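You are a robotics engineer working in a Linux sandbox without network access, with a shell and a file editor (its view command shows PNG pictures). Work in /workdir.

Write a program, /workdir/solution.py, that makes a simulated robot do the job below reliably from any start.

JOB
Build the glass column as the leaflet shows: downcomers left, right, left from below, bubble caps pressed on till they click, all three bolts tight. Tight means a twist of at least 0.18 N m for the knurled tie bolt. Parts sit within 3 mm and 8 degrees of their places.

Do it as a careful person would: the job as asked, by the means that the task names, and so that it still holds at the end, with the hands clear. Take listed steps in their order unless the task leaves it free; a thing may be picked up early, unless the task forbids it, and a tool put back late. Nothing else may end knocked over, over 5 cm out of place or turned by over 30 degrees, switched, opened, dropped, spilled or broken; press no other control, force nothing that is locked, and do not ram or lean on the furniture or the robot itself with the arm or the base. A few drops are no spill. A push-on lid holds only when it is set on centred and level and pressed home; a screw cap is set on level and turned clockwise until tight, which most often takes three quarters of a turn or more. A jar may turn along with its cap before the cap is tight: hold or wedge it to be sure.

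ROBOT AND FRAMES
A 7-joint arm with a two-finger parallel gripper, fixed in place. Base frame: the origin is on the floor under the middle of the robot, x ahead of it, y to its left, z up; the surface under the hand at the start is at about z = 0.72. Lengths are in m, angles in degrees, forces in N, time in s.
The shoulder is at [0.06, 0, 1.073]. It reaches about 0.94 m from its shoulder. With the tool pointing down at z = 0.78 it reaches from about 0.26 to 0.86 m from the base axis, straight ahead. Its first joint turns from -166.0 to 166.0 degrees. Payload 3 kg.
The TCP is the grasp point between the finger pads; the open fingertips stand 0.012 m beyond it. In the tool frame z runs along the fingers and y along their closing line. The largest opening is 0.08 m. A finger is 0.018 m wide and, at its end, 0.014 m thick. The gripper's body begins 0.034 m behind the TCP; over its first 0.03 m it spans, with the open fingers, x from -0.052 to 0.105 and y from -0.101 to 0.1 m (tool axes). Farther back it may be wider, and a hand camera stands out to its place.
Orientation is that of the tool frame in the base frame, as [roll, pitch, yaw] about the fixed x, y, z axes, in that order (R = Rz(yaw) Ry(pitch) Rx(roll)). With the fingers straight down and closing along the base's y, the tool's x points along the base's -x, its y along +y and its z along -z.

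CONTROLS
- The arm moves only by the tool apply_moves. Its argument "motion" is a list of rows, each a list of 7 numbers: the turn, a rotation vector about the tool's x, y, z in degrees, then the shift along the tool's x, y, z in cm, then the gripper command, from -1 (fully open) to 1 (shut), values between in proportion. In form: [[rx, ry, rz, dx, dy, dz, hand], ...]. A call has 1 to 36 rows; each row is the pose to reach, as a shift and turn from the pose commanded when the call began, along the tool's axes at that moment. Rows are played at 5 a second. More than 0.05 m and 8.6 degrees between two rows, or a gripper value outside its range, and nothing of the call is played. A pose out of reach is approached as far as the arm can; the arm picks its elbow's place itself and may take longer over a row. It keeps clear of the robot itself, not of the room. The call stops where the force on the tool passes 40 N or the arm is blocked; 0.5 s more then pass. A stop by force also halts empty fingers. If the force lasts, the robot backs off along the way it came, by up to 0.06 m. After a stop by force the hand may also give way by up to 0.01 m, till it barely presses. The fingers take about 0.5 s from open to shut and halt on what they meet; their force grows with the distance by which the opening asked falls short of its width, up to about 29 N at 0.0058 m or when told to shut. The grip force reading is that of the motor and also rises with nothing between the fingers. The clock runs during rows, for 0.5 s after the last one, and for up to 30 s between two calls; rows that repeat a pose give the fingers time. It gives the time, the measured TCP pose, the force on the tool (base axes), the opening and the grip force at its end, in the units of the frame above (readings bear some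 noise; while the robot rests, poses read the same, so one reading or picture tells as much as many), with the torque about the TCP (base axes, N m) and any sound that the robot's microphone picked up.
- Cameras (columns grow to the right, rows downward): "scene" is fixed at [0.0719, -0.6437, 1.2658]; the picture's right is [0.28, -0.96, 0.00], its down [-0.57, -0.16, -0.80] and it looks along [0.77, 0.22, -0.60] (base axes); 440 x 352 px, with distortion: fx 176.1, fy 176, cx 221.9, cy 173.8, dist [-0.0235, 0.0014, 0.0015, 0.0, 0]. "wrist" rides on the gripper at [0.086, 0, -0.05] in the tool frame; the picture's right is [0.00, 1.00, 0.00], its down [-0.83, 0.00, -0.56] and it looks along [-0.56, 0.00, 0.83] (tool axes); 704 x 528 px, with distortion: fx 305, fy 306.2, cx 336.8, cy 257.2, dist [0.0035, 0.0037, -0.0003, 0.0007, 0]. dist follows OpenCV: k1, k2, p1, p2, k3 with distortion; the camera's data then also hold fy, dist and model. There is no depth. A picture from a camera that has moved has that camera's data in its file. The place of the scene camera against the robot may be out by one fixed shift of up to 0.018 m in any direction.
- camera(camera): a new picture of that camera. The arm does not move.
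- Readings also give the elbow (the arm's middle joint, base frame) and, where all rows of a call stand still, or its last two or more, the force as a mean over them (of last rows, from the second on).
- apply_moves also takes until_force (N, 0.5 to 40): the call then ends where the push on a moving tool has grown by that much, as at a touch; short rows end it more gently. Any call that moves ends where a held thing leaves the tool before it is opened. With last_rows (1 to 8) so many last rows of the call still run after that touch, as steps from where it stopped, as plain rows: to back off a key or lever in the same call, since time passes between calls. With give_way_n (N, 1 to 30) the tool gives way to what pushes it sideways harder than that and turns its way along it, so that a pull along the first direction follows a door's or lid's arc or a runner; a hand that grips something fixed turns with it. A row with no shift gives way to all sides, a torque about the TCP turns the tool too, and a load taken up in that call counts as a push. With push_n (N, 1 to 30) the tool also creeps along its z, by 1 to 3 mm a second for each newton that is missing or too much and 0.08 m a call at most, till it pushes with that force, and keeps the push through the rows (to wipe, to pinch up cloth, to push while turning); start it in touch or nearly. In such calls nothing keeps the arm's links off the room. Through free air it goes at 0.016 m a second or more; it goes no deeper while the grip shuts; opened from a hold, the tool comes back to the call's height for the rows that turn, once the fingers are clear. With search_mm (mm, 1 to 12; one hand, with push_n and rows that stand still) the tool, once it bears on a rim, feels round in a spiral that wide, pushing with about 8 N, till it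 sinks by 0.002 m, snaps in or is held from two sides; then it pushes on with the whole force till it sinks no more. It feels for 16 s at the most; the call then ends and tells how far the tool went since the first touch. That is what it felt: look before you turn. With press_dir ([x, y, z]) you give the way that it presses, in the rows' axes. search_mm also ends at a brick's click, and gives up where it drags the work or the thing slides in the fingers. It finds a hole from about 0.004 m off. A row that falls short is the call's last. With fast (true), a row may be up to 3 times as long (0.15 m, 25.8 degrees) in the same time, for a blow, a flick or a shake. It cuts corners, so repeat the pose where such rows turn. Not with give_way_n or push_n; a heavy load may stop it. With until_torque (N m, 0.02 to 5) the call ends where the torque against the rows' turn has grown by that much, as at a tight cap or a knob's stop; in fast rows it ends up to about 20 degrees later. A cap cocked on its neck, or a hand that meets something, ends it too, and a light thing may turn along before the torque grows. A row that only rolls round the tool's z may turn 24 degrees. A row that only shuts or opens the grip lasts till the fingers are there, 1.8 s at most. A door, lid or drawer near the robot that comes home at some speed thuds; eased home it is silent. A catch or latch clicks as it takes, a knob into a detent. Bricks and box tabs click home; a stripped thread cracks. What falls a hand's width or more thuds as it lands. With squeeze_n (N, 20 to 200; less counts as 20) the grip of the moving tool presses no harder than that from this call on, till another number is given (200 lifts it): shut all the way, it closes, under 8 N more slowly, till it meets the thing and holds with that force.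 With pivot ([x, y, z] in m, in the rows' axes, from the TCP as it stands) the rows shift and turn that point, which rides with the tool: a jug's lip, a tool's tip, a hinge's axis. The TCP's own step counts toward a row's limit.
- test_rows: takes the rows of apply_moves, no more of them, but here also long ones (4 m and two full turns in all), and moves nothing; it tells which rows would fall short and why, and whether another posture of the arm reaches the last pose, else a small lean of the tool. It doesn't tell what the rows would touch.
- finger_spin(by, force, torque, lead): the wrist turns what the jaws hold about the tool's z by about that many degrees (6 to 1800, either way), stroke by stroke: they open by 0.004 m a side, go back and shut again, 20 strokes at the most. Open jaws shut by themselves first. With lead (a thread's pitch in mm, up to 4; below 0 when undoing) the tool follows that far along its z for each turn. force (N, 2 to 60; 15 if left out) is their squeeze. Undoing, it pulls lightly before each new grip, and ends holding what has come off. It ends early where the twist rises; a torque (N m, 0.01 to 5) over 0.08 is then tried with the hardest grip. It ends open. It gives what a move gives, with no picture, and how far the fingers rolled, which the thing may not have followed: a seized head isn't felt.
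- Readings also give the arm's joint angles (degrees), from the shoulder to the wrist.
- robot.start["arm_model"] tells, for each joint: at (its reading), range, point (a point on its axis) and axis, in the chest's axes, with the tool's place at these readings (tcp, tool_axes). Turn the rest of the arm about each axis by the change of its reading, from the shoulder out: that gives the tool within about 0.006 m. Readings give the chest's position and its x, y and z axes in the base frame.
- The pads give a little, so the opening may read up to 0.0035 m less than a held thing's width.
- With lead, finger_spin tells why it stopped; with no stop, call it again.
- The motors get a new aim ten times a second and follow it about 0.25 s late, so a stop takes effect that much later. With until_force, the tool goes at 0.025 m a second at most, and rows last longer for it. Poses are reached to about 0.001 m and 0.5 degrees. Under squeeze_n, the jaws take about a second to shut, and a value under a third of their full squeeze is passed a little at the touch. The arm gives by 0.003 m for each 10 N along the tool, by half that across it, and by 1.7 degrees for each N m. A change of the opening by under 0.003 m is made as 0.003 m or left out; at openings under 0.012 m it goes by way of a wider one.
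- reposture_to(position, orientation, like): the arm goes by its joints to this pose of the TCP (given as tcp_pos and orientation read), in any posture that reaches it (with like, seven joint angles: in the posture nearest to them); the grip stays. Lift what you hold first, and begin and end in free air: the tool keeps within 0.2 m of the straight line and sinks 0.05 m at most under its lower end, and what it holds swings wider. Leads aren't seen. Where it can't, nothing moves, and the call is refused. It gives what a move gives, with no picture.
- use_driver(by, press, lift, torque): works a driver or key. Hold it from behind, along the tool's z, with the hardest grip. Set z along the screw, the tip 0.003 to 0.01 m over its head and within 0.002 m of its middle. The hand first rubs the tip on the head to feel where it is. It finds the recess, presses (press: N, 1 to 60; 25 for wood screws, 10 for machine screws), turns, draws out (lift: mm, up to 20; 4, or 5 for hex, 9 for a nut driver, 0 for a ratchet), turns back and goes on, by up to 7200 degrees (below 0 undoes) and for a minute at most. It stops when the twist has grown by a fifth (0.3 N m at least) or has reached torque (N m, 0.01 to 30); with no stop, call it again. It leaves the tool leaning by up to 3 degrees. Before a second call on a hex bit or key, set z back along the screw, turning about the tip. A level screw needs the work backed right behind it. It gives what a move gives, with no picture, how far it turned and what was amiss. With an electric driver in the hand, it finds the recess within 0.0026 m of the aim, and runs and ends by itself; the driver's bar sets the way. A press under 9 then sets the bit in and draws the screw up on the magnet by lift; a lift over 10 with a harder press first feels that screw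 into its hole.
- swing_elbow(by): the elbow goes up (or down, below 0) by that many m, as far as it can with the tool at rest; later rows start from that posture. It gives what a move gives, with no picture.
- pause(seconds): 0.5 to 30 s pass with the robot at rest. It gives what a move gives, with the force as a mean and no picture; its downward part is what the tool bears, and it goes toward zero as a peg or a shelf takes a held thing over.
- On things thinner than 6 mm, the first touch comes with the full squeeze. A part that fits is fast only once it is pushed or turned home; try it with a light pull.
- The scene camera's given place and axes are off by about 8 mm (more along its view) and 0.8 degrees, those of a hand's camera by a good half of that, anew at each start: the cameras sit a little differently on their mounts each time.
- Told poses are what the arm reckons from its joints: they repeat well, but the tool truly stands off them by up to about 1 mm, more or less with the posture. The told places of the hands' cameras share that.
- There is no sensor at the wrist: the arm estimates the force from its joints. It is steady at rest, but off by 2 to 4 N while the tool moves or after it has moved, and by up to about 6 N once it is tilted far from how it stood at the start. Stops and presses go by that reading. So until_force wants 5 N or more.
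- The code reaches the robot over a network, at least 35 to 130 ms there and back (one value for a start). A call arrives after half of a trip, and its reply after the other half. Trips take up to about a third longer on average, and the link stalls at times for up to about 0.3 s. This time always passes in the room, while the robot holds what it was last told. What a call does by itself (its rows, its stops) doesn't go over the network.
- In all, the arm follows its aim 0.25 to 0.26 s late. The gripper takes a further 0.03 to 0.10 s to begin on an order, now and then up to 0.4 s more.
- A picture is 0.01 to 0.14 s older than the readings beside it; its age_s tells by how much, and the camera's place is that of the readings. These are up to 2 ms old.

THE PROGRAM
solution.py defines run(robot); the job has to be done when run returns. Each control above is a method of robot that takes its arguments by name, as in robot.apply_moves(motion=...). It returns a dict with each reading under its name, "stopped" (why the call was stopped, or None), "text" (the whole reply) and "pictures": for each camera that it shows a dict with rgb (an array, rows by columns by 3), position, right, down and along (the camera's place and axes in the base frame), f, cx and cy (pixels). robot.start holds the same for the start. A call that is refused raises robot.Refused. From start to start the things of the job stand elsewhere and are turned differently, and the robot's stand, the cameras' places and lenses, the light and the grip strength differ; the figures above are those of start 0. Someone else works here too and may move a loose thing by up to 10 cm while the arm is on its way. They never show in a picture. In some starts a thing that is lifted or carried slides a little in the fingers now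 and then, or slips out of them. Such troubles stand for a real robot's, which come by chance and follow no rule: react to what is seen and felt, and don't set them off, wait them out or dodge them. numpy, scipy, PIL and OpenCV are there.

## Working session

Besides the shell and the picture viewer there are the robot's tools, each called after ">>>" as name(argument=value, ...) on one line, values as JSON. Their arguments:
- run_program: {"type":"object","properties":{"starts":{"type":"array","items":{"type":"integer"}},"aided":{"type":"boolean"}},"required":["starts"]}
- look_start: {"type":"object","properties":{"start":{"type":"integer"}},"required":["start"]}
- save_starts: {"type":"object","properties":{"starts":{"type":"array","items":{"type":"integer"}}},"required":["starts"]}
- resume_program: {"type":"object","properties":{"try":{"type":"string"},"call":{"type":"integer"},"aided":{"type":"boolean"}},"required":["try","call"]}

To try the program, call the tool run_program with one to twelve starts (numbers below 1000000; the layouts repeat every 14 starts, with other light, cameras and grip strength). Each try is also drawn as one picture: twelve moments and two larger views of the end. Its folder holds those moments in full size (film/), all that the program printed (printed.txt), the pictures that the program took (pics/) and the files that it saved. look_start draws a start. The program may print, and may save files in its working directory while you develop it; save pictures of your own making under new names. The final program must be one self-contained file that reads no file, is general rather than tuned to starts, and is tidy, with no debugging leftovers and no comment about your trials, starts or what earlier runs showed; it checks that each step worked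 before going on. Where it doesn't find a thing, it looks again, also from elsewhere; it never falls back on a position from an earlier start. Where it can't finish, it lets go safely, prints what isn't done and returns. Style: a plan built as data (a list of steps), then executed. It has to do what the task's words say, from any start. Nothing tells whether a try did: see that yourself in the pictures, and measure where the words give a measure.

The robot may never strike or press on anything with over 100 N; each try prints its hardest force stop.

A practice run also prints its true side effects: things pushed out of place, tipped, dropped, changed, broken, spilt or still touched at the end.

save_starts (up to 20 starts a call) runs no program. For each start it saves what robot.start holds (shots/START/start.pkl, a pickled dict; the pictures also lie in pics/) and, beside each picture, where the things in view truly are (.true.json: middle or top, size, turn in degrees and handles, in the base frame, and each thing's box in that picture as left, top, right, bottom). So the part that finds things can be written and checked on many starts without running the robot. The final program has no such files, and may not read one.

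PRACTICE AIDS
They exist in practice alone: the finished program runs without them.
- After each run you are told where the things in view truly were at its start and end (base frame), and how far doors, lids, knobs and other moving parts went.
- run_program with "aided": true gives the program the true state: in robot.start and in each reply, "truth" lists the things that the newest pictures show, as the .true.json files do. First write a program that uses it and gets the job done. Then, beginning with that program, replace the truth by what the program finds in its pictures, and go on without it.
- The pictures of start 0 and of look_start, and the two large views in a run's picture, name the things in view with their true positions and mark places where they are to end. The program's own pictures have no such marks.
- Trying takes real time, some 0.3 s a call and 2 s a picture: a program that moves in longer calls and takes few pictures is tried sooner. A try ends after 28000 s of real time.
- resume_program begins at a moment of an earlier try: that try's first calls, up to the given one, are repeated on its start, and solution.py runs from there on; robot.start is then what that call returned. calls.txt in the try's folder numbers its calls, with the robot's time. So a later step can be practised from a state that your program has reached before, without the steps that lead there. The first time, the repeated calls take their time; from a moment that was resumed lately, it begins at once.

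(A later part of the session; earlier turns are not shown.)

>>> run_program(starts=[141,142,143,145,146,147,149,150,152,153], aided=true)

```text
start 141: the program ran to its end; ended at 1478 s after 730 calls; force stops 0; side effects: none; picture: runs/040_start141/film.png
truly, at the start (base frame, m): sight glass middle [0.769, 0.495, 0.749], turned 77.0 degrees; bubble plate middle [0.77, 0.28, 0.75], turned 90.0 degrees; brass downcomer middle [0.595, -0.04, 0.75], turned -90.0 degrees; sight glass middle [0.765, 0.38, 0.749], turned -90.0 degrees; bubble plate middle [0.68, 0.28, 0.75], turned -90.0 degrees; brass downcomer middle [0.595, -0.095, 0.75], turned -90.0 degrees; sight glass middle [0.654, 0.527, 0.749], turned 134.0 degrees; bubble plate middle [0.59, 0.28, 0.75], turned 90.0 degrees; brass downcomer middle [0.595, -0.15, 0.75], turned -90.0 degrees; sight glass middle [0.64, 0.424, 0.749], turned -154.0 degrees; three-lobed head flange middle [0.648, -0.235, 0.757], turned -90.0 degrees; dial thermometer middle [0.812, 0.043, 0.751], turned -88.0 degrees; bubble cap middle [0.749, -0.011, 0.741], turned -17.0 degrees; bubble cap middle [0.64, -0.094, 0.741], turned -168.0 degrees; bubble cap middle [0.738, -0.177, 0.741], turned -37.0 degrees; knurled tie bolt middle [0.77, -0.05, 0.821], turned -90.0 degrees
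truly, at the end (base frame, m): sight glass middle [0.641, 0.11, 0.843], turned 61.0 degrees; brass downcomer middle [0.595, -0.04, 0.75], turned -90.0 degrees; sight glass middle [0.64, 0.11, 0.769], turned -106.0 degrees; bubble plate middle [0.64, 0.111, 0.792], turned 90.0 degrees; brass downcomer middle [0.595, -0.095, 0.75], turned -90.0 degrees; sight glass middle [0.64, 0.11, 0.88], turned 105.0 degrees; bubble plate middle [0.641, 0.11, 0.829], turned -92.0 degrees; brass downcomer middle [0.595, -0.15, 0.75], turned -90.0 degrees; sight glass middle [0.641, 0.11, 0.806], turned 176.0 degrees; three-lobed head flange middle [0.653, 0.11, 0.91], turned -90.0 degrees; dial thermometer middle [0.775, -0.008, 0.751], turned 8.0 degrees; bubble cap middle [0.744, -0.012, 0.741], turned -13.0 degrees; bubble cap middle [0.64, -0.094, 0.741], turned -168.0 degrees; bubble cap middle [0.738, -0.177, 0.741], turned -37.0 degrees; knurled tie bolt middle [0.692, 0.11, 0.834], turned -90.0 degrees; knurled tie bolt middle [0.614, 0.155, 0.834], turned -30.0 degrees
 DROP glass h63 9mm T0 | DROP glass h96 11mm T0 | DROP plate h96 13mm T13 | DROP glass h153 14mm T0 | DROP plate h87 1mm T0 | DROP glass h71 10mm T25 | DROP flang h69 33mm T19 | DROP therm h159 64mm T180 | no thermometer is to be seen | the hand can't get at the thermometer | the hand can't get at the thermometer | the hand can't get at the thermometer | the hand can't get at the thermometer |not done: fit the thermometer

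start 142: the program ran to its end; ended at 882 s after 492 calls; force stops 0; side effects: none; picture: runs/040_start142/film.png
truly, at the start (base frame, m): sight glass middle [0.904, -0.207, 0.749], turned -37.0 degrees; bubble plate middle [0.742, -0.346, 0.75], turned 45.0 degrees; brass downcomer middle [0.392, -0.449, 0.75], turned -135.0 degrees; sight glass middle [0.825, -0.284, 0.749], turned -114.0 degrees; bubble plate middle [0.679, -0.283, 0.75], turned -135.0 degrees; brass downcomer middle [0.354, -0.488, 0.75], turned -135.0 degrees; sight glass middle [0.785, -0.092, 0.749], turned -75.0 degrees; bubble plate middle [0.615, -0.219, 0.75], turned 45.0 degrees; brass downcomer middle [0.315, -0.527, 0.75], turned -135.0 degrees; sight glass middle [0.739, -0.202, 0.749], turned -135.0 degrees; three-lobed head flange middle [0.292, -0.624, 0.757], turned -135.0 degrees; dial thermometer middle [0.676, -0.158, 0.751], turned -51.0 degrees; bubble cap middle [0.435, -0.491, 0.741], turned -135.0 degrees; bubble cap middle [0.396, -0.53, 0.741], turned -135.0 degrees; bubble cap middle [0.357, -0.569, 0.741], turned -135.0 degrees; knurled tie bolt middle [0.509, -0.58, 0.821], turned -135.0 degrees
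truly, at the end (base frame, m): sight glass middle [0.904, -0.207, 0.749], turned -37.0 degrees; bubble plate middle [0.76, -0.363, 0.751], turned 46.0 degrees; brass downcomer middle [0.392, -0.449, 0.75], turned -135.0 degrees; sight glass middle [0.531, -0.375, 0.806], turned -130.0 degrees; bubble plate middle [0.531, -0.375, 0.792], turned 45.0 degrees; brass downcomer middle [0.354, -0.488, 0.75], turned -135.0 degrees; sight glass middle [0.531, -0.375, 0.843], turned -106.0 degrees; bubble plate middle [0.531, -0.375, 0.829], turned -134.0 degrees; brass downcomer middle [0.315, -0.527, 0.75], turned -135.0 degrees; sight glass middle [0.531, -0.375, 0.769], turned -151.0 degrees; three-lobed head flange middle [0.292, -0.624, 0.757], turned -135.0 degrees; dial thermometer middle [0.676, -0.158, 0.751], turned -51.0 degrees; bubble cap middle [0.435, -0.491, 0.741], turned -135.0 degrees; bubble cap middle [0.396, -0.53, 0.741], turned -135.0 degrees; bubble cap middle [0.357, -0.569, 0.741], turned -135.0 degrees; knurled tie bolt middle [0.509, -0.58, 0.821], turned -135.0 degrees
 DROP glass h154 6mm T0 | stopped in row 4: the held thing left the tool | DROP glass h147 9mm T0 | DROP plate h130 23mm T19 | the plate does not sit as it should | DROP plate h116 24mm T19 | the hand can't get at the plate | the hand can't get at the plate | the hand can't get at the plate | the hand can't get at the plate | the hand can't get at the plate |not done: fit plate 3, fit glass 4, fit

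start 143: the program ran to its end; ended at 774 s after 494 calls; force stops 0; side effects: none; picture: runs/040_start143/film.png
truly, at the start (base frame, m): sight glass middle [0.79, 0.495, 0.749], turned 127.0 degrees; bubble plate middle [0.77, 0.28, 0.75], turned 90.0 degrees; brass downcomer middle [0.595, -0.04, 0.75], turned -90.0 degrees; sight glass middle [0.765, 0.38, 0.749], turned -90.0 degrees; bubble plate middle [0.68, 0.28, 0.75], turned -90.0 degrees; brass downcomer middle [0.599, -0.081, 0.75], turned 13.0 degrees; sight glass middle [0.674, 0.518, 0.749], turned 71.0 degrees; bubble plate middle [0.59, 0.28, 0.75], turned 90.0 degrees; brass downcomer middle [0.595, -0.15, 0.75], turned -90.0 degrees; sight glass middle [0.624, 0.407, 0.749], turned 131.0 degrees; three-lobed head flange middle [0.648, -0.235, 0.757], turned -90.0 degrees; dial thermometer middle [0.709, -0.115, 0.751], turned -138.0 degrees; bubble cap middle [0.629, -0.033, 0.741], turned 24.0 degrees; bubble cap middle [0.655, -0.095, 0.741], turned -90.0 degrees; bubble cap middle [0.655, -0.15, 0.741], turned -90.0 degrees; knurled tie bolt middle [0.77, -0.05, 0.821], turned -90.0 degrees
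truly, at the end (base frame, m): sight glass middle [0.64, 0.111, 0.88], turned 84.0 degrees; bubble plate middle [0.64, 0.111, 0.866], turned 90.0 degrees; sight glass middle [0.639, 0.111, 0.806], turned -105.0 degrees; bubble plate middle [0.639, 0.111, 0.792], turned 90.0 degrees; sight glass middle [0.639, 0.111, 0.843], turned 41.0 degrees; bubble plate middle [0.639, 0.111, 0.829], turned -90.0 degrees; sight glass middle [0.639, 0.111, 0.769], turned 116.0 degrees; three-lobed head flange middle [0.653, 0.111, 0.91], turned -90.0 degrees; dial thermometer middle [0.64, 0.111, 0.927], turned -87.0 degrees; bubble cap middle [0.629, -0.033, 0.741], turned 24.0 degrees; bubble cap middle [0.655, -0.095, 0.741], turned -90.0 degrees; bubble cap middle [0.655, -0.15, 0.741], turned -90.0 degrees; knurled tie bolt middle [0.691, 0.111, 0.834], turned -73.0 degrees; knurled tie bolt middle [0.613, 0.155, 0.834], turned -31.0 degrees; knurled tie bolt middle [0.614, 0.065, 0.834], turned -77.0 degrees; column foot middle [0.644, 0.111, 0.744], turned -90.0 degrees
 DROP glass h129 4mm T0 | DROP plate h100 28mm T18 | DROP flang h117 9mm T14 | DROP therm h125 23mm T65 | the thermometer does not sit as it should |the column is built

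start 145: the program ran to its end; ended at 1046 s after 609 calls; force stops 0; side effects: none; picture: runs/040_start145/film.png
truly, at the start (base frame, m): sight glass middle [0.796, 0.472, 0.749], turned 0.0 degrees; bubble plate middle [0.77, 0.28, 0.75], turned 90.0 degrees; brass downcomer middle [0.595, -0.04, 0.75], turned -90.0 degrees; sight glass middle [0.765, 0.38, 0.749], turned -90.0 degrees; bubble plate middle [0.68, 0.28, 0.75], turned -90.0 degrees; brass downcomer middle [0.595, -0.095, 0.75], turned -90.0 degrees; sight glass middle [0.682, 0.485, 0.749], turned -55.0 degrees; bubble plate middle [0.59, 0.28, 0.75], turned 90.0 degrees; brass downcomer middle [0.595, -0.15, 0.75], turned -90.0 degrees; sight glass middle [0.611, 0.365, 0.749], turned 73.0 degrees; three-lobed head flange middle [0.648, -0.235, 0.757], turned -90.0 degrees; dial thermometer middle [0.804, 0.059, 0.751], turned -67.0 degrees; bubble cap middle [0.716, -0.008, 0.741], turned 49.0 degrees; bubble cap middle [0.627, -0.092, 0.741], turned -78.0 degrees; bubble cap middle [0.655, -0.15, 0.741], turned -90.0 degrees; knurled tie bolt middle [0.77, -0.05, 0.821], turned -90.0 degrees
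truly, at the end (base frame, m): sight glass middle [0.64, 0.111, 0.88], turned -27.0 degrees; bubble plate middle [0.64, 0.11, 0.866], turned 92.0 degrees; sight glass middle [0.64, 0.111, 0.806], turned -105.0 degrees; bubble plate middle [0.64, 0.111, 0.829], turned -90.0 degrees; sight glass middle [0.64, 0.11, 0.843], turned -71.0 degrees; bubble plate middle [0.639, 0.111, 0.792], turned 91.0 degrees; sight glass middle [0.64, 0.111, 0.769], turned 59.0 degrees; three-lobed head flange middle [0.652, 0.111, 0.91], turned -90.0 degrees; dial thermometer middle [0.639, 0.111, 0.927], turned -87.0 degrees; bubble cap middle [0.716, -0.008, 0.741], turned 49.0 degrees; bubble cap middle [0.627, -0.092, 0.741], turned -78.0 degrees; bubble cap middle [0.655, -0.15, 0.741], turned -90.0 degrees; knurled tie bolt middle [0.692, 0.111, 0.834], turned -120.0 degrees; knurled tie bolt middle [0.614, 0.155, 0.834], turned -30.0 degrees; knurled tie bolt middle [0.614, 0.065, 0.834], turned -78.0 degrees; column foot middle [0.645, 0.11, 0.744], turned -90.0 degrees
 DROP glass h90 5mm T0 | DROP glass h80 7mm T0 | DROP plate h98 11mm T13 | DROP glass h95 13mm T0 | DROP flang h110 23mm T16 | DROP therm h50 28mm T91 | the thermometer does not sit as it should |the column is built

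start 146: the program ran to its end; ended at 1618 s after 797 calls; force stops 0; side effects: none; picture: runs/040_start146/film.png
truly, at the start (base frame, m): sight glass middle [0.806, -0.276, 0.749], turned -135.0 degrees; bubble plate middle [0.672, -0.417, 0.75], turned 45.0 degrees; brass downcomer middle [0.322, -0.52, 0.75], turned -135.0 degrees; sight glass middle [0.748, -0.359, 0.749], turned -137.0 degrees; bubble plate middle [0.608, -0.354, 0.75], turned -135.0 degrees; brass downcomer middle [0.283, -0.559, 0.75], turned -135.0 degrees; sight glass middle [0.733, -0.172, 0.749], turned 176.0 degrees; bubble plate middle [0.544, -0.29, 0.75], turned 45.0 degrees; brass downcomer middle [0.244, -0.598, 0.75], turned -135.0 degrees; sight glass middle [0.642, -0.256, 0.749], turned 108.0 degrees; three-lobed head flange middle [0.221, -0.695, 0.757], turned -135.0 degrees; dial thermometer middle [0.504, -0.609, 0.751], turned 27.0 degrees; bubble cap middle [0.424, -0.585, 0.741], turned 85.0 degrees; bubble cap middle [0.325, -0.601, 0.741], turned -135.0 degrees; bubble cap middle [0.282, -0.622, 0.741], turned -78.0 degrees; knurled tie bolt middle [0.438, -0.651, 0.821], turned -135.0 degrees
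truly, at the end (base frame, m): sight glass middle [0.46, -0.446, 0.843], turned -165.0 degrees; brass downcomer middle [0.322, -0.52, 0.75], turned -135.0 degrees; sight glass middle [0.46, -0.446, 0.806], turned -152.0 degrees; bubble plate middle [0.46, -0.446, 0.792], turned 45.0 degrees; brass downcomer middle [0.283, -0.559, 0.75], turned -135.0 degrees; brass downcomer middle [0.244, -0.598, 0.75], turned -135.0 degrees; sight glass middle [0.46, -0.446, 0.769], turned 93.0 degrees; three-lobed head flange middle [0.469, -0.454, 0.91], turned -135.0 degrees; dial thermometer middle [0.61, -0.627, 0.739], turned 151.0 degrees; bubble cap middle [0.424, -0.585, 0.741], turned 85.0 degrees; bubble cap middle [0.325, -0.601, 0.741], turned -135.0 degrees; bubble cap middle [0.282, -0.622, 0.741], turned -78.0 degrees; knurled tie bolt middle [0.496, -0.482, 0.834], turned -135.0 degrees; knurled tie bolt middle [0.473, -0.395, 0.834], turned -58.0 degrees; knurled tie bolt middle [0.409, -0.459, 0.834], turned -86.0 degrees; column foot middle [0.463, -0.449, 0.744], turned -135.0 degrees
 DROP glass h108 6mm T0 | DROP plate h147 8mm T12 | DROP glass h128 9mm T0 | DROP plate h63 22mm T19 | the plate does not sit as it should | DROP glass h149 12mm T0 | DROP flang h66 10mm T16 | DROP therm h57 108mm T180 | no thermometer is to be seen | the hand can't get at the thermometer | no thermometer is to be seen | the hand can't get at the thermometer | the hand can't get at the thermometer |not done: fit the thermometer

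start 147: the program ran to its end; ended at 1714 s after 1050 calls; force stops 0; side effects: none; picture: runs/040_start147/film.png
truly, at the start (base frame, m): sight glass middle [0.753, 0.518, 0.749], turned 17.0 degrees; bubble plate middle [0.77, 0.28, 0.75], turned 90.0 degrees; brass downcomer middle [0.595, -0.04, 0.75], turned -90.0 degrees; sight glass middle [0.776, 0.373, 0.749], turned 28.0 degrees; bubble plate middle [0.68, 0.28, 0.75], turned -90.0 degrees; brass downcomer middle [0.595, -0.095, 0.75], turned -90.0 degrees; sight glass middle [0.631, 0.49, 0.749], turned -16.0 degrees; bubble plate middle [0.59, 0.28, 0.75], turned 90.0 degrees; brass downcomer middle [0.595, -0.15, 0.75], turned -90.0 degrees; sight glass middle [0.674, 0.386, 0.749], turned -36.0 degrees; three-lobed head flange middle [0.648, -0.235, 0.757], turned -90.0 degrees; dial thermometer middle [0.802, 0.113, 0.752], turned -3.0 degrees; bubble cap middle [0.626, -0.055, 0.741], turned -92.0 degrees; bubble cap middle [0.655, -0.095, 0.741], turned -90.0 degrees; bubble cap middle [0.655, -0.15, 0.741], turned -90.0 degrees; knurled tie bolt middle [0.77, -0.05, 0.821], turned -90.0 degrees
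truly, at the end (base frame, m): sight glass middle [0.638, 0.109, 0.88], turned -20.0 degrees; bubble plate middle [0.638, 0.11, 0.866], turned 86.0 degrees; brass downcomer middle [0.595, -0.04, 0.75], turned -90.0 degrees; sight glass middle [0.639, 0.11, 0.806], turned 12.0 degrees; bubble plate middle [0.64, 0.111, 0.792], turned 89.0 degrees; brass downcomer middle [0.595, -0.095, 0.75], turned -90.0 degrees; sight glass middle [0.638, 0.11, 0.843], turned -50.0 degrees; bubble plate middle [0.639, 0.11, 0.829], turned -93.0 degrees; brass downcomer middle [0.595, -0.15, 0.75], turned -90.0 degrees; sight glass middle [0.639, 0.111, 0.769], turned -52.0 degrees; three-lobed head flange middle [0.65, 0.103, 0.91], turned -113.0 degrees; dial thermometer middle [0.802, 0.113, 0.752], turned -3.0 degrees; bubble cap middle [0.626, -0.055, 0.741], turned -92.0 degrees; bubble cap middle [0.655, -0.095, 0.741], turned -90.0 degrees; bubble cap middle [0.655, -0.15, 0.741], turned -90.0 degrees; knurled tie bolt middle [0.718, -0.139, 0.74], turned 143.0 degrees
 DROP plate h112 24mm T19 | DROP glass h121 4mm T0 | DROP glass h76 7mm T0 | DROP plate h93 25mm T19 | the plate does not sit as it should | DROP flang h131 25mm T13 | the bolt does not go into its place | the bolt does not go into its place | stopped in row 6: the held thing left the tool | the bolt does not go into its place | no bolt is to be seen | no bolt is to be seen | no bolt is to be seen | no bolt is to be seen | no bolt is to be seen | no bolt is to be seen |not done: fit bolt 3, fit the thermomete

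start 149: the program ran to its end; ended at 1235 s after 602 calls; force stops 0; side effects: none; picture: runs/040_start149/film.png
truly, at the start (base frame, m): sight glass middle [0.872, -0.262, 0.746], turned 35.0 degrees; bubble plate middle [0.672, -0.417, 0.75], turned 45.0 degrees; brass downcomer middle [0.364, -0.501, 0.748], turned 169.0 degrees; sight glass middle [0.739, -0.343, 0.749], turned -135.0 degrees; bubble plate middle [0.608, -0.354, 0.75], turned -135.0 degrees; brass downcomer middle [0.283, -0.559, 0.75], turned -135.0 degrees; sight glass middle [0.752, -0.161, 0.749], turned -76.0 degrees; bubble plate middle [0.544, -0.29, 0.75], turned 45.0 degrees; brass downcomer middle [0.244, -0.598, 0.75], turned -135.0 degrees; sight glass middle [0.668, -0.272, 0.749], turned -135.0 degrees; three-lobed head flange middle [0.221, -0.695, 0.757], turned -135.0 degrees; dial thermometer middle [0.575, -0.576, 0.751], turned 156.0 degrees; bubble cap middle [0.364, -0.562, 0.741], turned -135.0 degrees; bubble cap middle [0.325, -0.601, 0.741], turned -135.0 degrees; bubble cap middle [0.286, -0.64, 0.741], turned -135.0 degrees; knurled tie bolt middle [0.438, -0.651, 0.821], turned -135.0 degrees
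truly, at the end (base frame, m): brass downcomer middle [0.364, -0.501, 0.748], turned 169.0 degrees; brass downcomer middle [0.283, -0.559, 0.75], turned -135.0 degrees; brass downcomer middle [0.244, -0.598, 0.75], turned -135.0 degrees; three-lobed head flange middle [0.469, -0.455, 0.91], turned -135.0 degrees; dial thermometer middle [0.67, -0.59, 0.739], turned 56.0 degrees; bubble cap middle [0.364, -0.562, 0.741], turned -135.0 degrees; bubble cap middle [0.325, -0.601, 0.741], turned -135.0 degrees; bubble cap middle [0.286, -0.64, 0.741], turned -135.0 degrees; knurled tie bolt middle [0.496, -0.482, 0.834], turned -155.0 degrees; knurled tie bolt middle [0.473, -0.396, 0.834], turned -164.0 degrees; knurled tie bolt middle [0.409, -0.459, 0.834], turned -89.0 degrees; column foot middle [0.463, -0.449, 0.744], turned -135.0 degrees; column kit board middle [0.481, -0.467, 0.748], turned -135.0 degrees; column leaflet middle [0.873, -0.463, 0.853], turned -135.0 degrees
 DROP glass h63 8mm T0 | DROP glass h153 2mm T0 | DROP plate h106 4mm T7 | DROP flang h127 26mm T17 | DROP therm h137 97mm T180 | the hand can't get at the thermometer | the hand can't get at the thermometer | the hand can't get at the thermometer | the hand can't get at the thermometer | no thermometer is to be seen |not done: fit the thermometer

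start 150: the program ran to its end; ended at 1174 s after 632 calls; force stops 0; side effects: none; picture: runs/040_start150/film.png
truly, at the start (base frame, m): sight glass middle [0.789, 0.501, 0.749], turned -177.0 degrees; bubble plate middle [0.77, 0.28, 0.75], turned 90.0 degrees; brass downcomer middle [0.595, -0.04, 0.75], turned -90.0 degrees; sight glass middle [0.765, 0.38, 0.749], turned -90.0 degrees; bubble plate middle [0.68, 0.28, 0.75], turned -90.0 degrees; brass downcomer middle [0.595, -0.095, 0.75], turned -90.0 degrees; sight glass middle [0.619, 0.471, 0.749], turned -109.0 degrees; bubble plate middle [0.59, 0.28, 0.75], turned 90.0 degrees; brass downcomer middle [0.595, -0.15, 0.75], turned -90.0 degrees; sight glass middle [0.647, 0.361, 0.749], turned -105.0 degrees; three-lobed head flange middle [0.648, -0.235, 0.757], turned -90.0 degrees; dial thermometer middle [0.806, 0.164, 0.751], turned -47.0 degrees; bubble cap middle [0.747, -0.007, 0.741], turned -103.0 degrees; bubble cap middle [0.655, -0.095, 0.741], turned -90.0 degrees; bubble cap middle [0.655, -0.15, 0.741], turned -90.0 degrees; knurled tie bolt middle [0.77, -0.05, 0.821], turned -90.0 degrees
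truly, at the end (base frame, m): sight glass middle [0.64, 0.111, 0.88], turned 153.0 degrees; brass downcomer middle [0.595, -0.04, 0.75], turned -90.0 degrees; sight glass middle [0.641, 0.11, 0.806], turned -106.0 degrees; bubble plate middle [0.641, 0.11, 0.792], turned 90.0 degrees; brass downcomer middle [0.595, -0.095, 0.75], turned -90.0 degrees; sight glass middle [0.641, 0.11, 0.843], turned -140.0 degrees; bubble plate middle [0.64, 0.111, 0.829], turned -91.0 degrees; brass downcomer middle [0.595, -0.15, 0.75], turned -90.0 degrees; sight glass middle [0.641, 0.11, 0.769], turned -120.0 degrees; three-lobed head flange middle [0.653, 0.11, 0.91], turned -90.0 degrees; dial thermometer middle [0.79, 0.235, 0.751], turned 72.0 degrees; bubble cap middle [0.747, -0.007, 0.741], turned -103.0 degrees; bubble cap middle [0.655, -0.095, 0.741], turned -90.0 degrees; bubble cap middle [0.655, -0.15, 0.741], turned -90.0 degrees; knurled tie bolt middle [0.692, 0.11, 0.834], turned -90.0 degrees; knurled tie bolt middle [0.614, 0.155, 0.834], turned -30.0 degrees
 DROP glass h58 6mm T0 | DROP plate h111 22mm T19 | DROP glass h100 7mm T0 | DROP flang h153 13mm T14 | DROP therm h140 72mm T180 | the hand can't get at the thermometer | the thermometer is no longer where it was | the thermometer is no longer where it was | the thermometer is no longer where it was | the hand can't get at the thermometer |not done: fit the thermometer

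start 152: the program ran to its end; ended at 1111 s after 616 calls; force stops 0; side effects: none; picture: runs/040_start152/film.png
truly, at the start (base frame, m): sight glass middle [0.765, 0.475, 0.749], turned -90.0 degrees; bubble plate middle [0.77, 0.28, 0.75], turned 90.0 degrees; brass downcomer middle [0.595, -0.04, 0.75], turned -90.0 degrees; sight glass middle [0.765, 0.38, 0.749], turned -90.0 degrees; bubble plate middle [0.68, 0.28, 0.75], turned -90.0 degrees; brass downcomer middle [0.595, -0.095, 0.75], turned -90.0 degrees; sight glass middle [0.68, 0.458, 0.749], turned -1.0 degrees; bubble plate middle [0.59, 0.28, 0.75], turned 90.0 degrees; brass downcomer middle [0.595, -0.15, 0.75], turned -90.0 degrees; sight glass middle [0.665, 0.38, 0.749], turned -90.0 degrees; three-lobed head flange middle [0.648, -0.235, 0.757], turned -90.0 degrees; dial thermometer middle [0.528, -0.127, 0.751], turned -59.0 degrees; bubble cap middle [0.623, -0.006, 0.741], turned 30.0 degrees; bubble cap middle [0.655, -0.095, 0.741], turned -90.0 degrees; bubble cap middle [0.672, -0.149, 0.741], turned -35.0 degrees; knurled tie bolt middle [0.77, -0.05, 0.821], turned -90.0 degrees
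truly, at the end (base frame, m): sight glass middle [0.64, 0.11, 0.88], turned -105.0 degrees; bubble plate middle [0.64, 0.11, 0.866], turned 90.0 degrees; sight glass middle [0.641, 0.11, 0.806], turned -105.0 degrees; bubble plate middle [0.641, 0.11, 0.792], turned 90.0 degrees; brass downcomer middle [0.595, -0.095, 0.75], turned -90.0 degrees; sight glass middle [0.64, 0.11, 0.843], turned -17.0 degrees; bubble plate middle [0.64, 0.109, 0.829], turned -90.0 degrees; brass downcomer middle [0.595, -0.15, 0.75], turned -90.0 degrees; sight glass middle [0.641, 0.11, 0.769], turned -105.0 degrees; three-lobed head flange middle [0.654, 0.11, 0.91], turned -90.0 degrees; dial thermometer middle [0.641, 0.11, 0.927], turned -87.0 degrees; bubble cap middle [0.623, -0.006, 0.741], turned 30.0 degrees; bubble cap middle [0.655, -0.095, 0.741], turned -90.0 degrees; bubble cap middle [0.672, -0.149, 0.741], turned -35.0 degrees; knurled tie bolt middle [0.692, 0.11, 0.834], turned -90.0 degrees; knurled tie bolt middle [0.614, 0.155, 0.834], turned -30.0 degrees
 DROP glass h156 2mm T0 | DROP glass h48 4mm T0 | DROP flang h110 31mm T19 | the fingers met something above the flange | the fingers met something above the flange | DROP therm h100 24mm T65 | the hand can't get at the thermometer | the hand can't get at the thermometer | the thermometer does not sit as it should |the column is built

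start 153: the program ran to its end; ended at 1680 s after 905 calls; force stops 0; side effects: none; picture: runs/040_start153/film.png
truly, at the start (base frame, m): sight glass middle [0.912, -0.17, 0.749], turned -135.0 degrees; bubble plate middle [0.778, -0.311, 0.75], turned 45.0 degrees; brass downcomer middle [0.428, -0.414, 0.75], turned -135.0 degrees; sight glass middle [0.845, -0.237, 0.749], turned -135.0 degrees; bubble plate middle [0.714, -0.247, 0.75], turned -135.0 degrees; brass downcomer middle [0.389, -0.453, 0.75], turned -135.0 degrees; sight glass middle [0.821, -0.052, 0.749], turned -100.0 degrees; bubble plate middle [0.651, -0.184, 0.75], turned 45.0 degrees; brass downcomer middle [0.35, -0.491, 0.75], turned -135.0 degrees; sight glass middle [0.758, -0.144, 0.749], turned 100.0 degrees; three-lobed head flange middle [0.327, -0.589, 0.757], turned -135.0 degrees; dial thermometer middle [0.6, -0.511, 0.751], turned 44.0 degrees; bubble cap middle [0.471, -0.44, 0.741], turned 33.0 degrees; bubble cap middle [0.431, -0.495, 0.741], turned -135.0 degrees; bubble cap middle [0.392, -0.534, 0.741], turned -135.0 degrees; knurled tie bolt middle [0.545, -0.544, 0.821], turned -135.0 degrees
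truly, at the end (base frame, m): sight glass middle [0.566, -0.339, 0.843], turned -164.0 degrees; bubble plate middle [0.565, -0.339, 0.866], turned 45.0 degrees; brass downcomer middle [0.428, -0.414, 0.75], turned -135.0 degrees; sight glass middle [0.566, -0.34, 0.806], turned -150.0 degrees; bubble plate middle [0.566, -0.34, 0.792], turned 45.0 degrees; brass downcomer middle [0.389, -0.453, 0.75], turned -135.0 degrees; sight glass middle [0.565, -0.339, 0.88], turned -130.0 degrees; bubble plate middle [0.566, -0.339, 0.829], turned -135.0 degrees; brass downcomer middle [0.35, -0.491, 0.75], turned -135.0 degrees; sight glass middle [0.566, -0.339, 0.769], turned 85.0 degrees; three-lobed head flange middle [0.575, -0.348, 0.91], turned -135.0 degrees; dial thermometer middle [0.585, -0.526, 0.748], turned 46.0 degrees; bubble cap middle [0.471, -0.44, 0.741], turned 33.0 degrees; bubble cap middle [0.431, -0.495, 0.741], turned -135.0 degrees; bubble cap middle [0.392, -0.534, 0.741], turned -135.0 degrees; knurled tie bolt middle [0.602, -0.376, 0.834], turned -149.0 degrees
 DROP plate h149 28mm T18 | DROP glass h89 5mm T0 | DROP plate h97 25mm T19 | DROP glass h118 12mm T0 | DROP plate h123 5mm T7 | the plate does not sit as it should | DROP glass h114 3mm T0 | DROP flang h93 27mm T14 | the flange does not sit as it should | DROP therm h119 21mm T65 | the thermometer is no longer where it was | no thermometer is to be seen | the thermometer is no longer where it was | no thermometer is to be seen | no thermometer is to be seen |not done: fit the thermometer
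```

```bash
cd /workdir/dev; cat tr.py; python tr.py 040_start147 | sed -n '/fit flange/,$p' | grep -v "swing_elbow\|foot foot" | cut -c1-170 | head -90
```

```text
"""tr.py RUN [from to] [grep]: compact trace"""
import sys,re
a,b=(int(sys.argv[2]),int(sys.argv[3])) if len(sys.argv)>3 else (0,1e9); n=0
for l in open(f'/workdir/runs/{sys.argv[1]}/trace.txt'):
    m=re.match(r' +(?:\.|! call) (\d+)',l)
    if m: n=int(m[1])
    if not a<=n<=b or (len(sys.argv)>4 and not re.search(sys.argv[4],l)): continue
    l=re.sub(r'(\b(?!err)[a-z]{3,4})\[[^\]]*\]',r'\1',l); l=re.sub(r'^ +\. (\d+) \d+s',r'\1',l).replace(' t0.0','').replace(' T0','').replace('err','')
    print(re.sub(' +',' ',l.rstrip())[:230])
fit flange
383 way 0.11 h60 l-0 h60 l-0
387 examined flan s90 [-0.2,-0.3,0.1] y0/-90;
387 way 0.06 h60 l0 h60 l-0
392 in hand flan s98 t0.2 [-0.8,-0.2,0.2] y0/-90; flan s98 t0.2 [-0.7,-0.3,0.3] y0/-90;
 ! call 394 None {'heard': 'thud'} [0.6311, -0.2375, 0.9003] [0.2, -0.1, 1.3] 0.0343
 DROP flang h131 25mm T13

fit flange
421 survey 11 flan s97 t12.6 [-20.6,-8.4,-4.1] T13 y-129/-99; bolt s78 [-0.1,-85.1,0.6] y-0/-90; bolt s77 [-0.2,-170.1,0.5] y-0/-90; bolt s71 [-0.0,0.0,0.4] y-0/-90; ther
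425 review glas s84 [0.2,-0.3,0.5]; [-0.31 -0.11 0.51]
425 way 0.11 h59 l13 h68 l-0
429 examined flan s91 t12.7 [-20.6,-8.5,-3.9] T13 y-129/-99;
429 way 0.06 h59 l13 h68 l-0
434 in hand flan s92 t12.7 [-20.6,-7.4,-3.5] T13 y-130/-99; flan s92 t12.7 [-20.5,-7.4,-3.1] T13 y-130/-99;
436 in hand flan s30 t0.2 [-19.4,-9.4,4.6] T1 y-120/-97; flan s40 t0.2 [-19.4,-9.4,0.3] T1 y-120/-97;
437 lined up [ 0.06 -0.27 5.09]
438 lowered [ 0.6 -0.25 0.29] [ 2.5 -1. 2.7]
439 trued [-0.34 -0.18 -1.29] [-0.1 0. 0. ] [ 0.1 -0.2 0.1]
444 placed flan s47 t2.3 [0.1,2.3,0.6] y0/-97; [0.3 0.53 0.66] 0.13
fit bolt 1
444 way 0.19 h45 l-0 h15 l-0
448 examined bolt s86 [-0.1,0.2,0.8] y-0/-90;
448 way 0.19 h45 l0 h15 l-0
453 in hand bolt s71 [-0.6,0.1,0.3] y0/-90; bolt s71 [-0.6,0.1,0.4] y0/-90;
455 in hand bolt s71 t0.2 [0.2,0.7,0.6] y-30/-120; bolt s71 t0.2 [0.2,0.7,0.8] y-30/-120;
456 lined up [-0.33 0.2 4.51]
459 lowered [ 0.9 -0.27 3.41] [ 2. -0.5 0.7]
461 in hand bolt s92 t0.5 [-4.1,-1.5,-0.3] T3 y-30/-120; bolt s92 t0.5 [-4.1,-1.5,-0.2] T3 y-30/-120;
463 lined up [-0.3 -0.01 5.21]
466 lowered [-0. 0.63 2.91] [-2.1 -0.4 7.4]
469 in hand bolt s92 t0.5 [-4.2,-1.3,0.4] T3 y-30/-120; bolt s92 t0.5 [-4.2,-1.3,0.5] T3 y-30/-120;
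472 lined up [-1.24 -0.59 5.51]
475 lowered [ 0.25 -0.24 3.21] [ 0.9 -1.1 2.6]
477 in hand bolt s92 t0.3 [-3.6,-1.0,0.1] T3 y-30/-120; bolt s92 t0.3 [-3.6,-1.0,0.3] T3 y-30/-120;
480 lined up [ 1.98 -0.13 5.42]
483 lowered [0.94 0.19 3.31] [ 0.7 1.1 -2.5]
 the bolt does not go into its place
486 in hand bolt s86 t0.2 [-3.0,-3.6,0.5] T3 y0/-90; bolt s86 t0.2 [-3.0,-3.6,0.5] T3 y0/-90;
489 lined up [-0.99 0.54 5.3 ]
490 lowered [-0.15 -0.25 44.8 ] [ 0.1 -1.1 0.4]
492 in hand bolt s89 t0.3 [-2.6,-2.7,0.4] T3 y-0/-91; bolt s89 t0.3 [-2.6,-2.6,0.5] T3 y-0/-91;
495 lined up [ 0.6 -0.5 4.9]
496 lowered [ 0.45 0.25 45. ] [-0.2 0.4 1.1]
498 in hand bolt s86 t0.2 [-2.0,-3.1,0.5] T2 y0/-90; bolt s86 t0.2 [-2.0,-3.1,0.5] T2 y0/-90;
501 lined up [-0.85 -1.2 5.1 ]
502 lowered [ 0.17 0.37 44.9 ] [0.3 1.3 2.1]
504 in hand bolt s86 t0.1 [-1.8,-2.8,0.2] T2 y0/-90; bolt s86 t0.1 [-1.7,-2.8,0.3] T2 y0/-90;
505 lined up [0.88 0.38 5.4 ]
506 lowered [ 0.03 0.33 44.8 ] [-0.6 -0.1 0.7]
 the bolt does not go into its place
 ! call 508 None {'heard': 'thud'} [0.7713, -0.0483, 0.9725] [-0.8, 0.2, 0.6] 0.0356
fit bolt 1
531 survey 9 bolt s78 [51.8,-81.2,81.7] T87 y-0/143; bolt s72 [52.2,3.8,81.3] T87 y-0/143; ther s83 [1.4,-0.5,0.4] T6 y-153/-3; down s91 [-0.0,-0.0,-0.3]; down s86 [-0.2,
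553 survey 9 bolt s79 [-0.2,-0.1,0.6] y-0/-90; bolt s76 [0.2,-0.2,0.2] y-0/-90; ther s78 [1.5,-0.5,0.5] T6 y-154/-3; down s87; down s85; down s82; cap s75 [-0.0,-0.1,0.1]
557 on top
561 review flan s47 t4.0 [0.2,4.4,1.2] y-0/-105; [-2.32 -0.3 0.83]
561 way 0.19 h-0 l0 h15 l-0
565 examined bolt s80 [-0.2,0.1,0.5] y-0/-90;
565 way 0.18 h-0 l0 h15 l-0
 ! call 569 stopped in row 6: the held thing left the tool; the commanded pose is now the measured one {} [0.7702, -0.1353, 0.9623] [-2.0, -1.4, -0.7] 0.0
 stopped in row 6: the held thing left the tool
fit bolt 1
595 survey 9 bolt s78 [51.3,-80.9,81.7] T87 y-0/143; bolt s73 [51.2,0.2,81.4] T87 y-0/143; ther s85 [1.1,-0.5,0.8] T6 y-153/-3; down s91 [-0.3,-0.0,0.6]; down s88 [-0.1,-
618 survey 9 bolt s82 [51.6,-81.3,81.7] T87 y-0/143; bolt s75 [51.3,0.1,81.3] T87 y-0/143; ther s82 [1.0,-0.5,1.1] T6 y-153/-3; down s92 [-0.2,-0.2,1.0]; down s87 [-0.4,0
622 on top
626 review flan s37 [0.2,3.1,-0.2] y-1/-105; [-2.81 -2.6 -0.16]
626 way 0.19 h-0 l-0 h15 l-0
630 examined bolt s74 t1.1 [-0.6,-1.0,0.5] T1 y0/-88;
630 way 0.28 h75 l1 h15 l-0
635 in hand bolt s72 t1.1 [51.0,2.1,131.0] T87 y0/143; bolt s72 t1.1 [51.0,2.1,131.1] T87 y0/143;
637 in hand bolt s76 t0.2 [-0.4,-0.3,0.5] y-60/-148; bolt s76 t0.2 [-0.4,-0.3,0.6] y-60/-148;
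639 lined up [0.23 0.06 5.64]
642 lowered [ 0.86 -0.9 0.44] [ 1.4 -3.1 1.4]
643 trued [-0.91 -0.33 -1.44] [0. 0. 0.] [-1.8 2.4 1.4]
648 placed bolt s81 [-0.2,0.3,0.6] y-0/-150; [-0.17 0.3 0.32] -0.00
fit bolt 2
648 way 0.14 h30 l0 h90 l-0
652 examined bolt s84 [51.6,-81.0,81.0] T87 y-0/143;
652 way 0.12 h30 l-0 h90 l-0
657 in hand bolt s71 t0.1 [51.4,-81.1,132.0] T87 y-0/143; bolt s71 t0.1 [51.4,-81.2,131.7] T87 y-0/143;
659 in hand bolt s72 t0.4 [-0.9,-0.5,-0.2] T1 y60/-30; bolt s72 t0.4 [-0.8,-0.6,-0.6] T1 y60/-30;
662 lined up [-1.4 0.88 4.92]
663 lowered [ 0.37 2.16 155.62] [-1.3 0.2 4.8]
665 in hand bolt s72 t0.4 [-0.3,-0.2,0.9] y60/-30; bolt s72 t0.4 [-0.3,-0.3,0.5] y60/-30;
668 lined up [1.12 0.25 5.53]
669 lowered [ -0.13 1.76 156.02] [0. 1.2 5.7]
671 in hand bolt s72 t0.6 [-0.4,-0.6,-0.1] T1 y60/-30; bolt s72 t0.6 [-0.4,-0.7,-0.6] T1 y60/-30;
674 lined up [ 1.3 -1.56 6.13]
675 lowered [ 0.67 1.36 156.41] [-0.3 -1.7 4.1]
```

```bash
cd /workdir/dev; python tr.py 040_start152 | sed -n '/fit flange/,/fit bolt 1/p;/fit the thermo/,$p' | grep -v "swing_elbow\|foot foot\|review" | cut -c1-150 | head -70; echo; python tr.py 040_start153 | sed -n '/fit flange/,/fit bolt 1/p;/fit the thermo/,$p' | grep -v "swing_elbow\|foot foot\|review" | cut -c1-150 | head -70
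```

```text
fit flange
252 way 0.08 h30 l0 h30 l-0
256 examined flan s91 [0.4,0.3,-0.1] y-0/-90;
256 way 0.06 h30 l0 h30 l-0
261 in hand flan s93 t0.1 [-0.0,0.7,-0.1] y-0/-90; flan s93 t0.1 [0.1,0.6,-0.2] y-0/-90;
 ! call 263 None {'heard': 'thud'} [0.6343, -0.2342, 0.8798] [1.0, 0.0, 0.4] 0.0342
 DROP flang h110 31mm T19

fit flange
292 survey 11 flan s53 [-1.5,-1.8,-8.7] T19 y-0/-89; bolt s73 [0.6,-0.1,-0.2] y-0/-90; bolt s71 [0.1,-85.0,0.1] y-0/-90; bolt s64 [0.8,0.2,-0.3] y-0/-
296 way 0.34 h-15 l0 h-15 l-0
300 examined flan s44 t2.3 [0.6,-4.6,-9.8] T19 y0/-89;
300 way 0.50 h-30 l2 h-30 l-0
 the fingers met something above the flange
fit flange
326 survey 11 flan s52 [-1.6,-3.7,-8.9] T19 y-0/-88; bolt s73 [0.5,-170.5,0.1] y-0/-90; bolt s72 [0.6,-85.2,0.4] y-0/-90; bolt s71 [1.3,0.2,-0.5] y-0/
330 way 0.44 h-0 l0 h-0 l-0
334 examined flan s41 t2.3 [-0.8,-4.2,-9.3] T19 y-1/-88;
334 way 0.57 h-46 l2 h-45 l-0
 the fingers met something above the flange
fit flange
360 survey 11 flan s92 t18.9 [-19.2,11.1,-0.8] T19 y122/-88; bolt s81 [0.3,-85.1,0.1] y-0/-90; bolt s72 [0.7,-0.1,-0.0] y-0/-90; bolt s59 [0.4,-0.0,-0
364 way 2.50 h33 l-11 h31 l5
368 examined flan s87 t19.1 [-19.9,11.6,0.2] T19 y122/-88;
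368 way 2.46 h33 l-12 h31 l5
373 in hand flan s95 t19.2 [-19.1,11.6,-0.1] T19 y122/-88; flan s95 t19.2 [-19.1,11.5,0.1] T19 y122/-88;
375 in hand flan s88 t0.2 [-19.4,12.0,-0.1] y120/-90; flan s88 t0.2 [-19.4,11.8,-0.1] y120/-90;
376 lined up [-0.09 0.33 5.38]
377 lowered [ 0.53 -0.16 0.08] [ 1.1 -0.9 3.7]
379 trued [-0.46 -0.05 -0.1 ] [0.1 0. 0. ] [ 0.1 0.1 -0.3]
384 placed flan s93 [-0.2,0.4,-0.2] y-0/-90; [ 0.56 0.3 -0.21] -0.19
fit bolt 1
fit the thermometer
450 way 0.09 h32 l0 h3 l-0
454 examined ther s91 [-0.1,0.3,0.7] y151/-59;
454 way 0.08 h31 l0 h3 l-0
459 in hand ther s91 t0.3 [0.2,0.4,0.3] y151/-59; ther s91 t0.3 [0.2,0.4,0.4] y151/-59;
 ! call 461 None {'heard': 'thud'} [0.5293, -0.1323, 0.8699] [0.8, 0.7, 0.0] 0.049
 DROP therm h100 24mm T65

fit the thermometer
488 survey 7 ther s65 t90.0 [463.6,770.2,-1.6] T65 y-13/-77; down s82 [1.0,0.0,-0.8]; down s80 [0.6,-0.3,-0.3]; down s79 [0.3,0.0,-0.0]; cap s72 [0.8,
 the hand can't get at the thermometer
fit the thermometer
515 survey 7 ther s64 t90.0 [463.5,795.5,-3.7] T65 y-160/-77; down s88 [-0.1,0.0,-0.1]; down s86 [0.1,-0.2,0.7]; down s82 [0.7,0.2,-0.6]; cap s74 [0.2
 the hand can't get at the thermometer
fit the thermometer
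543 survey 7 ther s80 t65.6 [1.0,-0.9,0.5] T65 y-44/-77; down s92 [0.4,54.6,-0.1]; down s84 [0.6,0.2,-0.2]; down s82 [0.5,0.1,0.2]; cap s73 [0.6,-0.4,
547 way 8.58 h132 l21 h151 l-45
551 examined ther s93 t63.3 [1.4,-0.9,0.0] T65 y166/-77;
551 way 8.55 h131 l23 h151 l-40
556 in hand ther s92 t63.3 [1.2,0.0,-0.1] T65 y166/-76; ther s92 t63.3 [1.1,-0.0,0.5] T65 y166/-76;
558 in hand ther s57 t0.2 [-0.5,1.0,-0.1] T2 y168/-42; ther s57 t0.2 [-0.6,1.1,0.4] T2 y168/-42;
560 lined up [0.38 0.37 4.57]
561 lowered [ 0.13 0.59 -1.51] [-1.1 -0.2 0.5]
568 placed ther s88 t2.4 [0.3,0.7,0.9] y168/-42; [ 1.23 0.68 -0.05] 45.55
 the thermometer does not sit as it should
fit the thermometer
591 survey 7 ther s88 t2.4 [0.3,0.7,0.9] y168/-42; down s90 [0.4,-0.2,0.4]; down s82 [0.8,-0.1,0.0]; down s80 [0.4,0.1,0.1]; cap s67 [0.5,0.2,-0.7]; c
595 way 0.10 h33 l2 h-12 l-0
599 examined ther s88 [-0.5,0.1,0.2] y168/-42;
599 way 0.07 h63 l0 h18 l-0
604 in hand ther s86 t0.1 [0.7,-0.0,0.7] y168/-41; ther s86 t0.1 [0.6,-0.1,0.6] y168/-41;
606 in hand ther s80 [-0.1,0.1,0.5] y123/-86; ther s80 [-0.1,0.1,0.4] y123/-86;
609 lined up [0.43 0.19 5.36]
610 lowered [-0.77 0.19 -0.94] [-4.3 0. 0. ]
615 placed ther s82 [0.5,0.5,-0.2] y122/-87; [-1.03 0.19 -1.17] -0.39
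the column is built

fit flange
490 way 0.09 h-15 l0 h-15 l-0
494 examined flan s90 [-6.1,22.0,-0.4] y75/-135;
494 way 0.06 h-15 l-0 h-15 l-0
499 in hand flan s95 t0.1 [-6.7,21.6,-0.2] y75/-135; flan s95 t0.1 [-6.7,21.5,-0.4] y75/-135;
 ! call 501 None {'heard': 'thud'} [0.3227, -0.581, 0.8614] [1.3, -0.3, -0.7] 0.0344
 DROP flang h93 27mm T14

fit flange
529 survey 11 flan s55 [-4.1,20.2,1.5] T14 y79/-135; bolt s77 [-121.8,-119.7,1.2] y-0/-135; bolt s73 [-0.4,0.1,-0.1] y-0/-135; bolt s58 [-60.7,-60.6,-
533 way 0.09 h-26 l-0 h-30 l-0
537 examined flan s52 t7.5 [-4.2,20.9,1.9] T14 y77/-135;
537 way 0.18 h-42 l-7 h-45 l-0
542 in hand flan s37 t7.3 [-4.5,20.6,2.8] T12 y78/-137; flan s37 t7.3 [-4.6,20.6,2.8] T12 y78/-137;
544 in hand flan s41 t0.1 [-3.5,20.6,0.7] T5 y75/-140; flan s41 t0.1 [-3.5,20.6,0.7] T5 y75/-140;
545 lined up [ 0.43 -0.11 4.68]
546 lowered [ 0.61 -0.53 0.98] [-0.9 -1.3 6.7]
552 placed flan s70 t0.4 [-0.6,0.2,-0.3] y-49/-140; [-0.81 0.29 -0.33] -4.10
 the flange does not sit as it should
fit flange
576 survey 11 flan s70 t0.4 [-0.6,0.2,-0.3] y-49/-140; bolt s77 [-60.0,-59.9,0.2] y-0/-135; bolt s73 [0.1,0.4,0.0] y-0/-135; bolt s51 [-0.9,-0.1,0.1] 
580 way 0.09 h11 l-0 h15 l-0
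584 examined flan s89 [-0.5,0.1,-0.1] y-50/-140;
584 way 0.01 h10 l-0 h15 l-0
589 in hand flan s85 t0.3 [-0.3,0.1,0.3] y-50/-140; flan s85 t0.3 [-0.2,0.1,0.4] y-50/-140;
591 in hand flan s85 t0.2 [-0.8,0.1,-0.1] y-45/-135; flan s85 t0.2 [-0.7,0.0,-0.1] y-45/-135;
593 lined up [-0.29 0.2 5.15]
594 lowered [-0.39 0.14 -0.05] [-0.7 0.1 3.2]
600 placed flan s89 [-0.3,-0.5,-0.2] y-45/-135; [-0.21 0.03 -0.24] -0.02
fit bolt 1
fit the thermometer
666 way 1.76 h58 l10 h-117 l10
670 examined ther s80 [-0.8,0.7,0.5] y-107/44;
670 way 1.73 h58 l10 h-117 l10
675 in hand ther s95 t0.1 [0.3,-0.2,0.7] y-107/44; ther s95 t0.1 [0.4,-0.2,1.0] y-107/44;
 ! call 677 None {'heard': 'thud'} [0.5967, -0.5142, 0.8901] [3.1, -2.6, -1.0] 0.0485
 DROP therm h119 21mm T65

fit the thermometer
704 survey 7 ther s58 [-24.0,-10.4,2.3] T65 y-96/46; down s96 [-0.7,0.9,-0.4]; down s92 [-0.4,0.6,-0.5]; down s85 [-0.2,-0.8,-0.8]; cap s65 [0.2,0.5,-
708 way 1.45 h-141 l-5 h33 l-5
712 examined ther s16 t3.3 [-27.9,-9.8,8.3] T65 y-151/46;
 the thermometer is no longer where it was
fit the thermometer
736 survey 6 down s92 [-0.8,1.3,-0.5]; down s92 [-0.5,0.1,-0.5]; down s88 [-0.3,-0.2,-0.5]; cap s73 [0.1,0.4,-1.3]; cap s66 [-0.1,0.2,-0.5]; cap s62 [
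758 survey 6 down s89 [38.6,39.3,0.2]; down s76 [-0.1,-0.1,-1.3]; down s71 [-0.1,0.6,0.5]; cap s78 [-0.3,-0.1,-1.8]; cap s66 [-0.3,-0.4,-3.2]; cap s63
762 on top ther s57 [129.6,205.9,172.8] T65 y-11/46;
 no thermometer is to be seen
fit the thermometer
789 survey 7 ther s53 [-23.9,-10.3,1.8] T65 y-91/46; down s89 [-0.3,0.4,-0.6]; down s87 [-0.7,0.7,-0.6]; down s87 [-0.2,-0.9,-0.7]; cap s70 [-0.1,0.1,
793 way 1.34 h-151 l-5 h18 l-5
797 examined ther s20 [-24.0,-10.0,1.6] T65 y-52/46;
 the thermometer is no longer where it was
fit the thermometer
820 survey 6 down s91 [-0.7,-0.4,-0.6]; down s86 [38.7,38.8,-0.5]; down s80 [-0.1,0.4,-0.6]; cap s73 [-0.2,0.4,-1.0]; cap s72 [-0.1,0.3,-1.0]; cap s70
842 survey 6 down s90 [-0.2,0.2,-0.6]; down s89 [0.1,-0.1,-0.6]; down s89 [-0.4,0.7,0.4]; cap s72 [-0.3,0.2,-1.4]; cap s70 [-0.2,0.7,-0.1]; cap s64 [-
846 on top ther s63 t90.0 [121.7,253.8,174.8] T65 y-30/46;
 no thermometer is to be seen
fit the thermometer
874 survey 6 down s94 [-0.4,0.7,-0.7]; down s89 [-0.2,-0.6,-0.7]; down s86 [-0.7,0.1,-0.7]; cap s73 [-0.1,0.2,-0.8]; cap s66 [-0.1,0.4,-1.7]; cap s63 
896 survey 6 down s89 [-0.1,0.2,-0.9]; down s84 [-0.5,-0.8,0.4]; down s83 [38.6,39.5,-1.1]; cap s68 [-0.0,-0.0,-1.2]; cap s65 [-0.0,0.4,-2.0]; cap s61
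900 on top ther s51 [130.4,206.9,173.1] T65 y171/46;
 no thermometer is to be seen
not done: fit the thermometer
```

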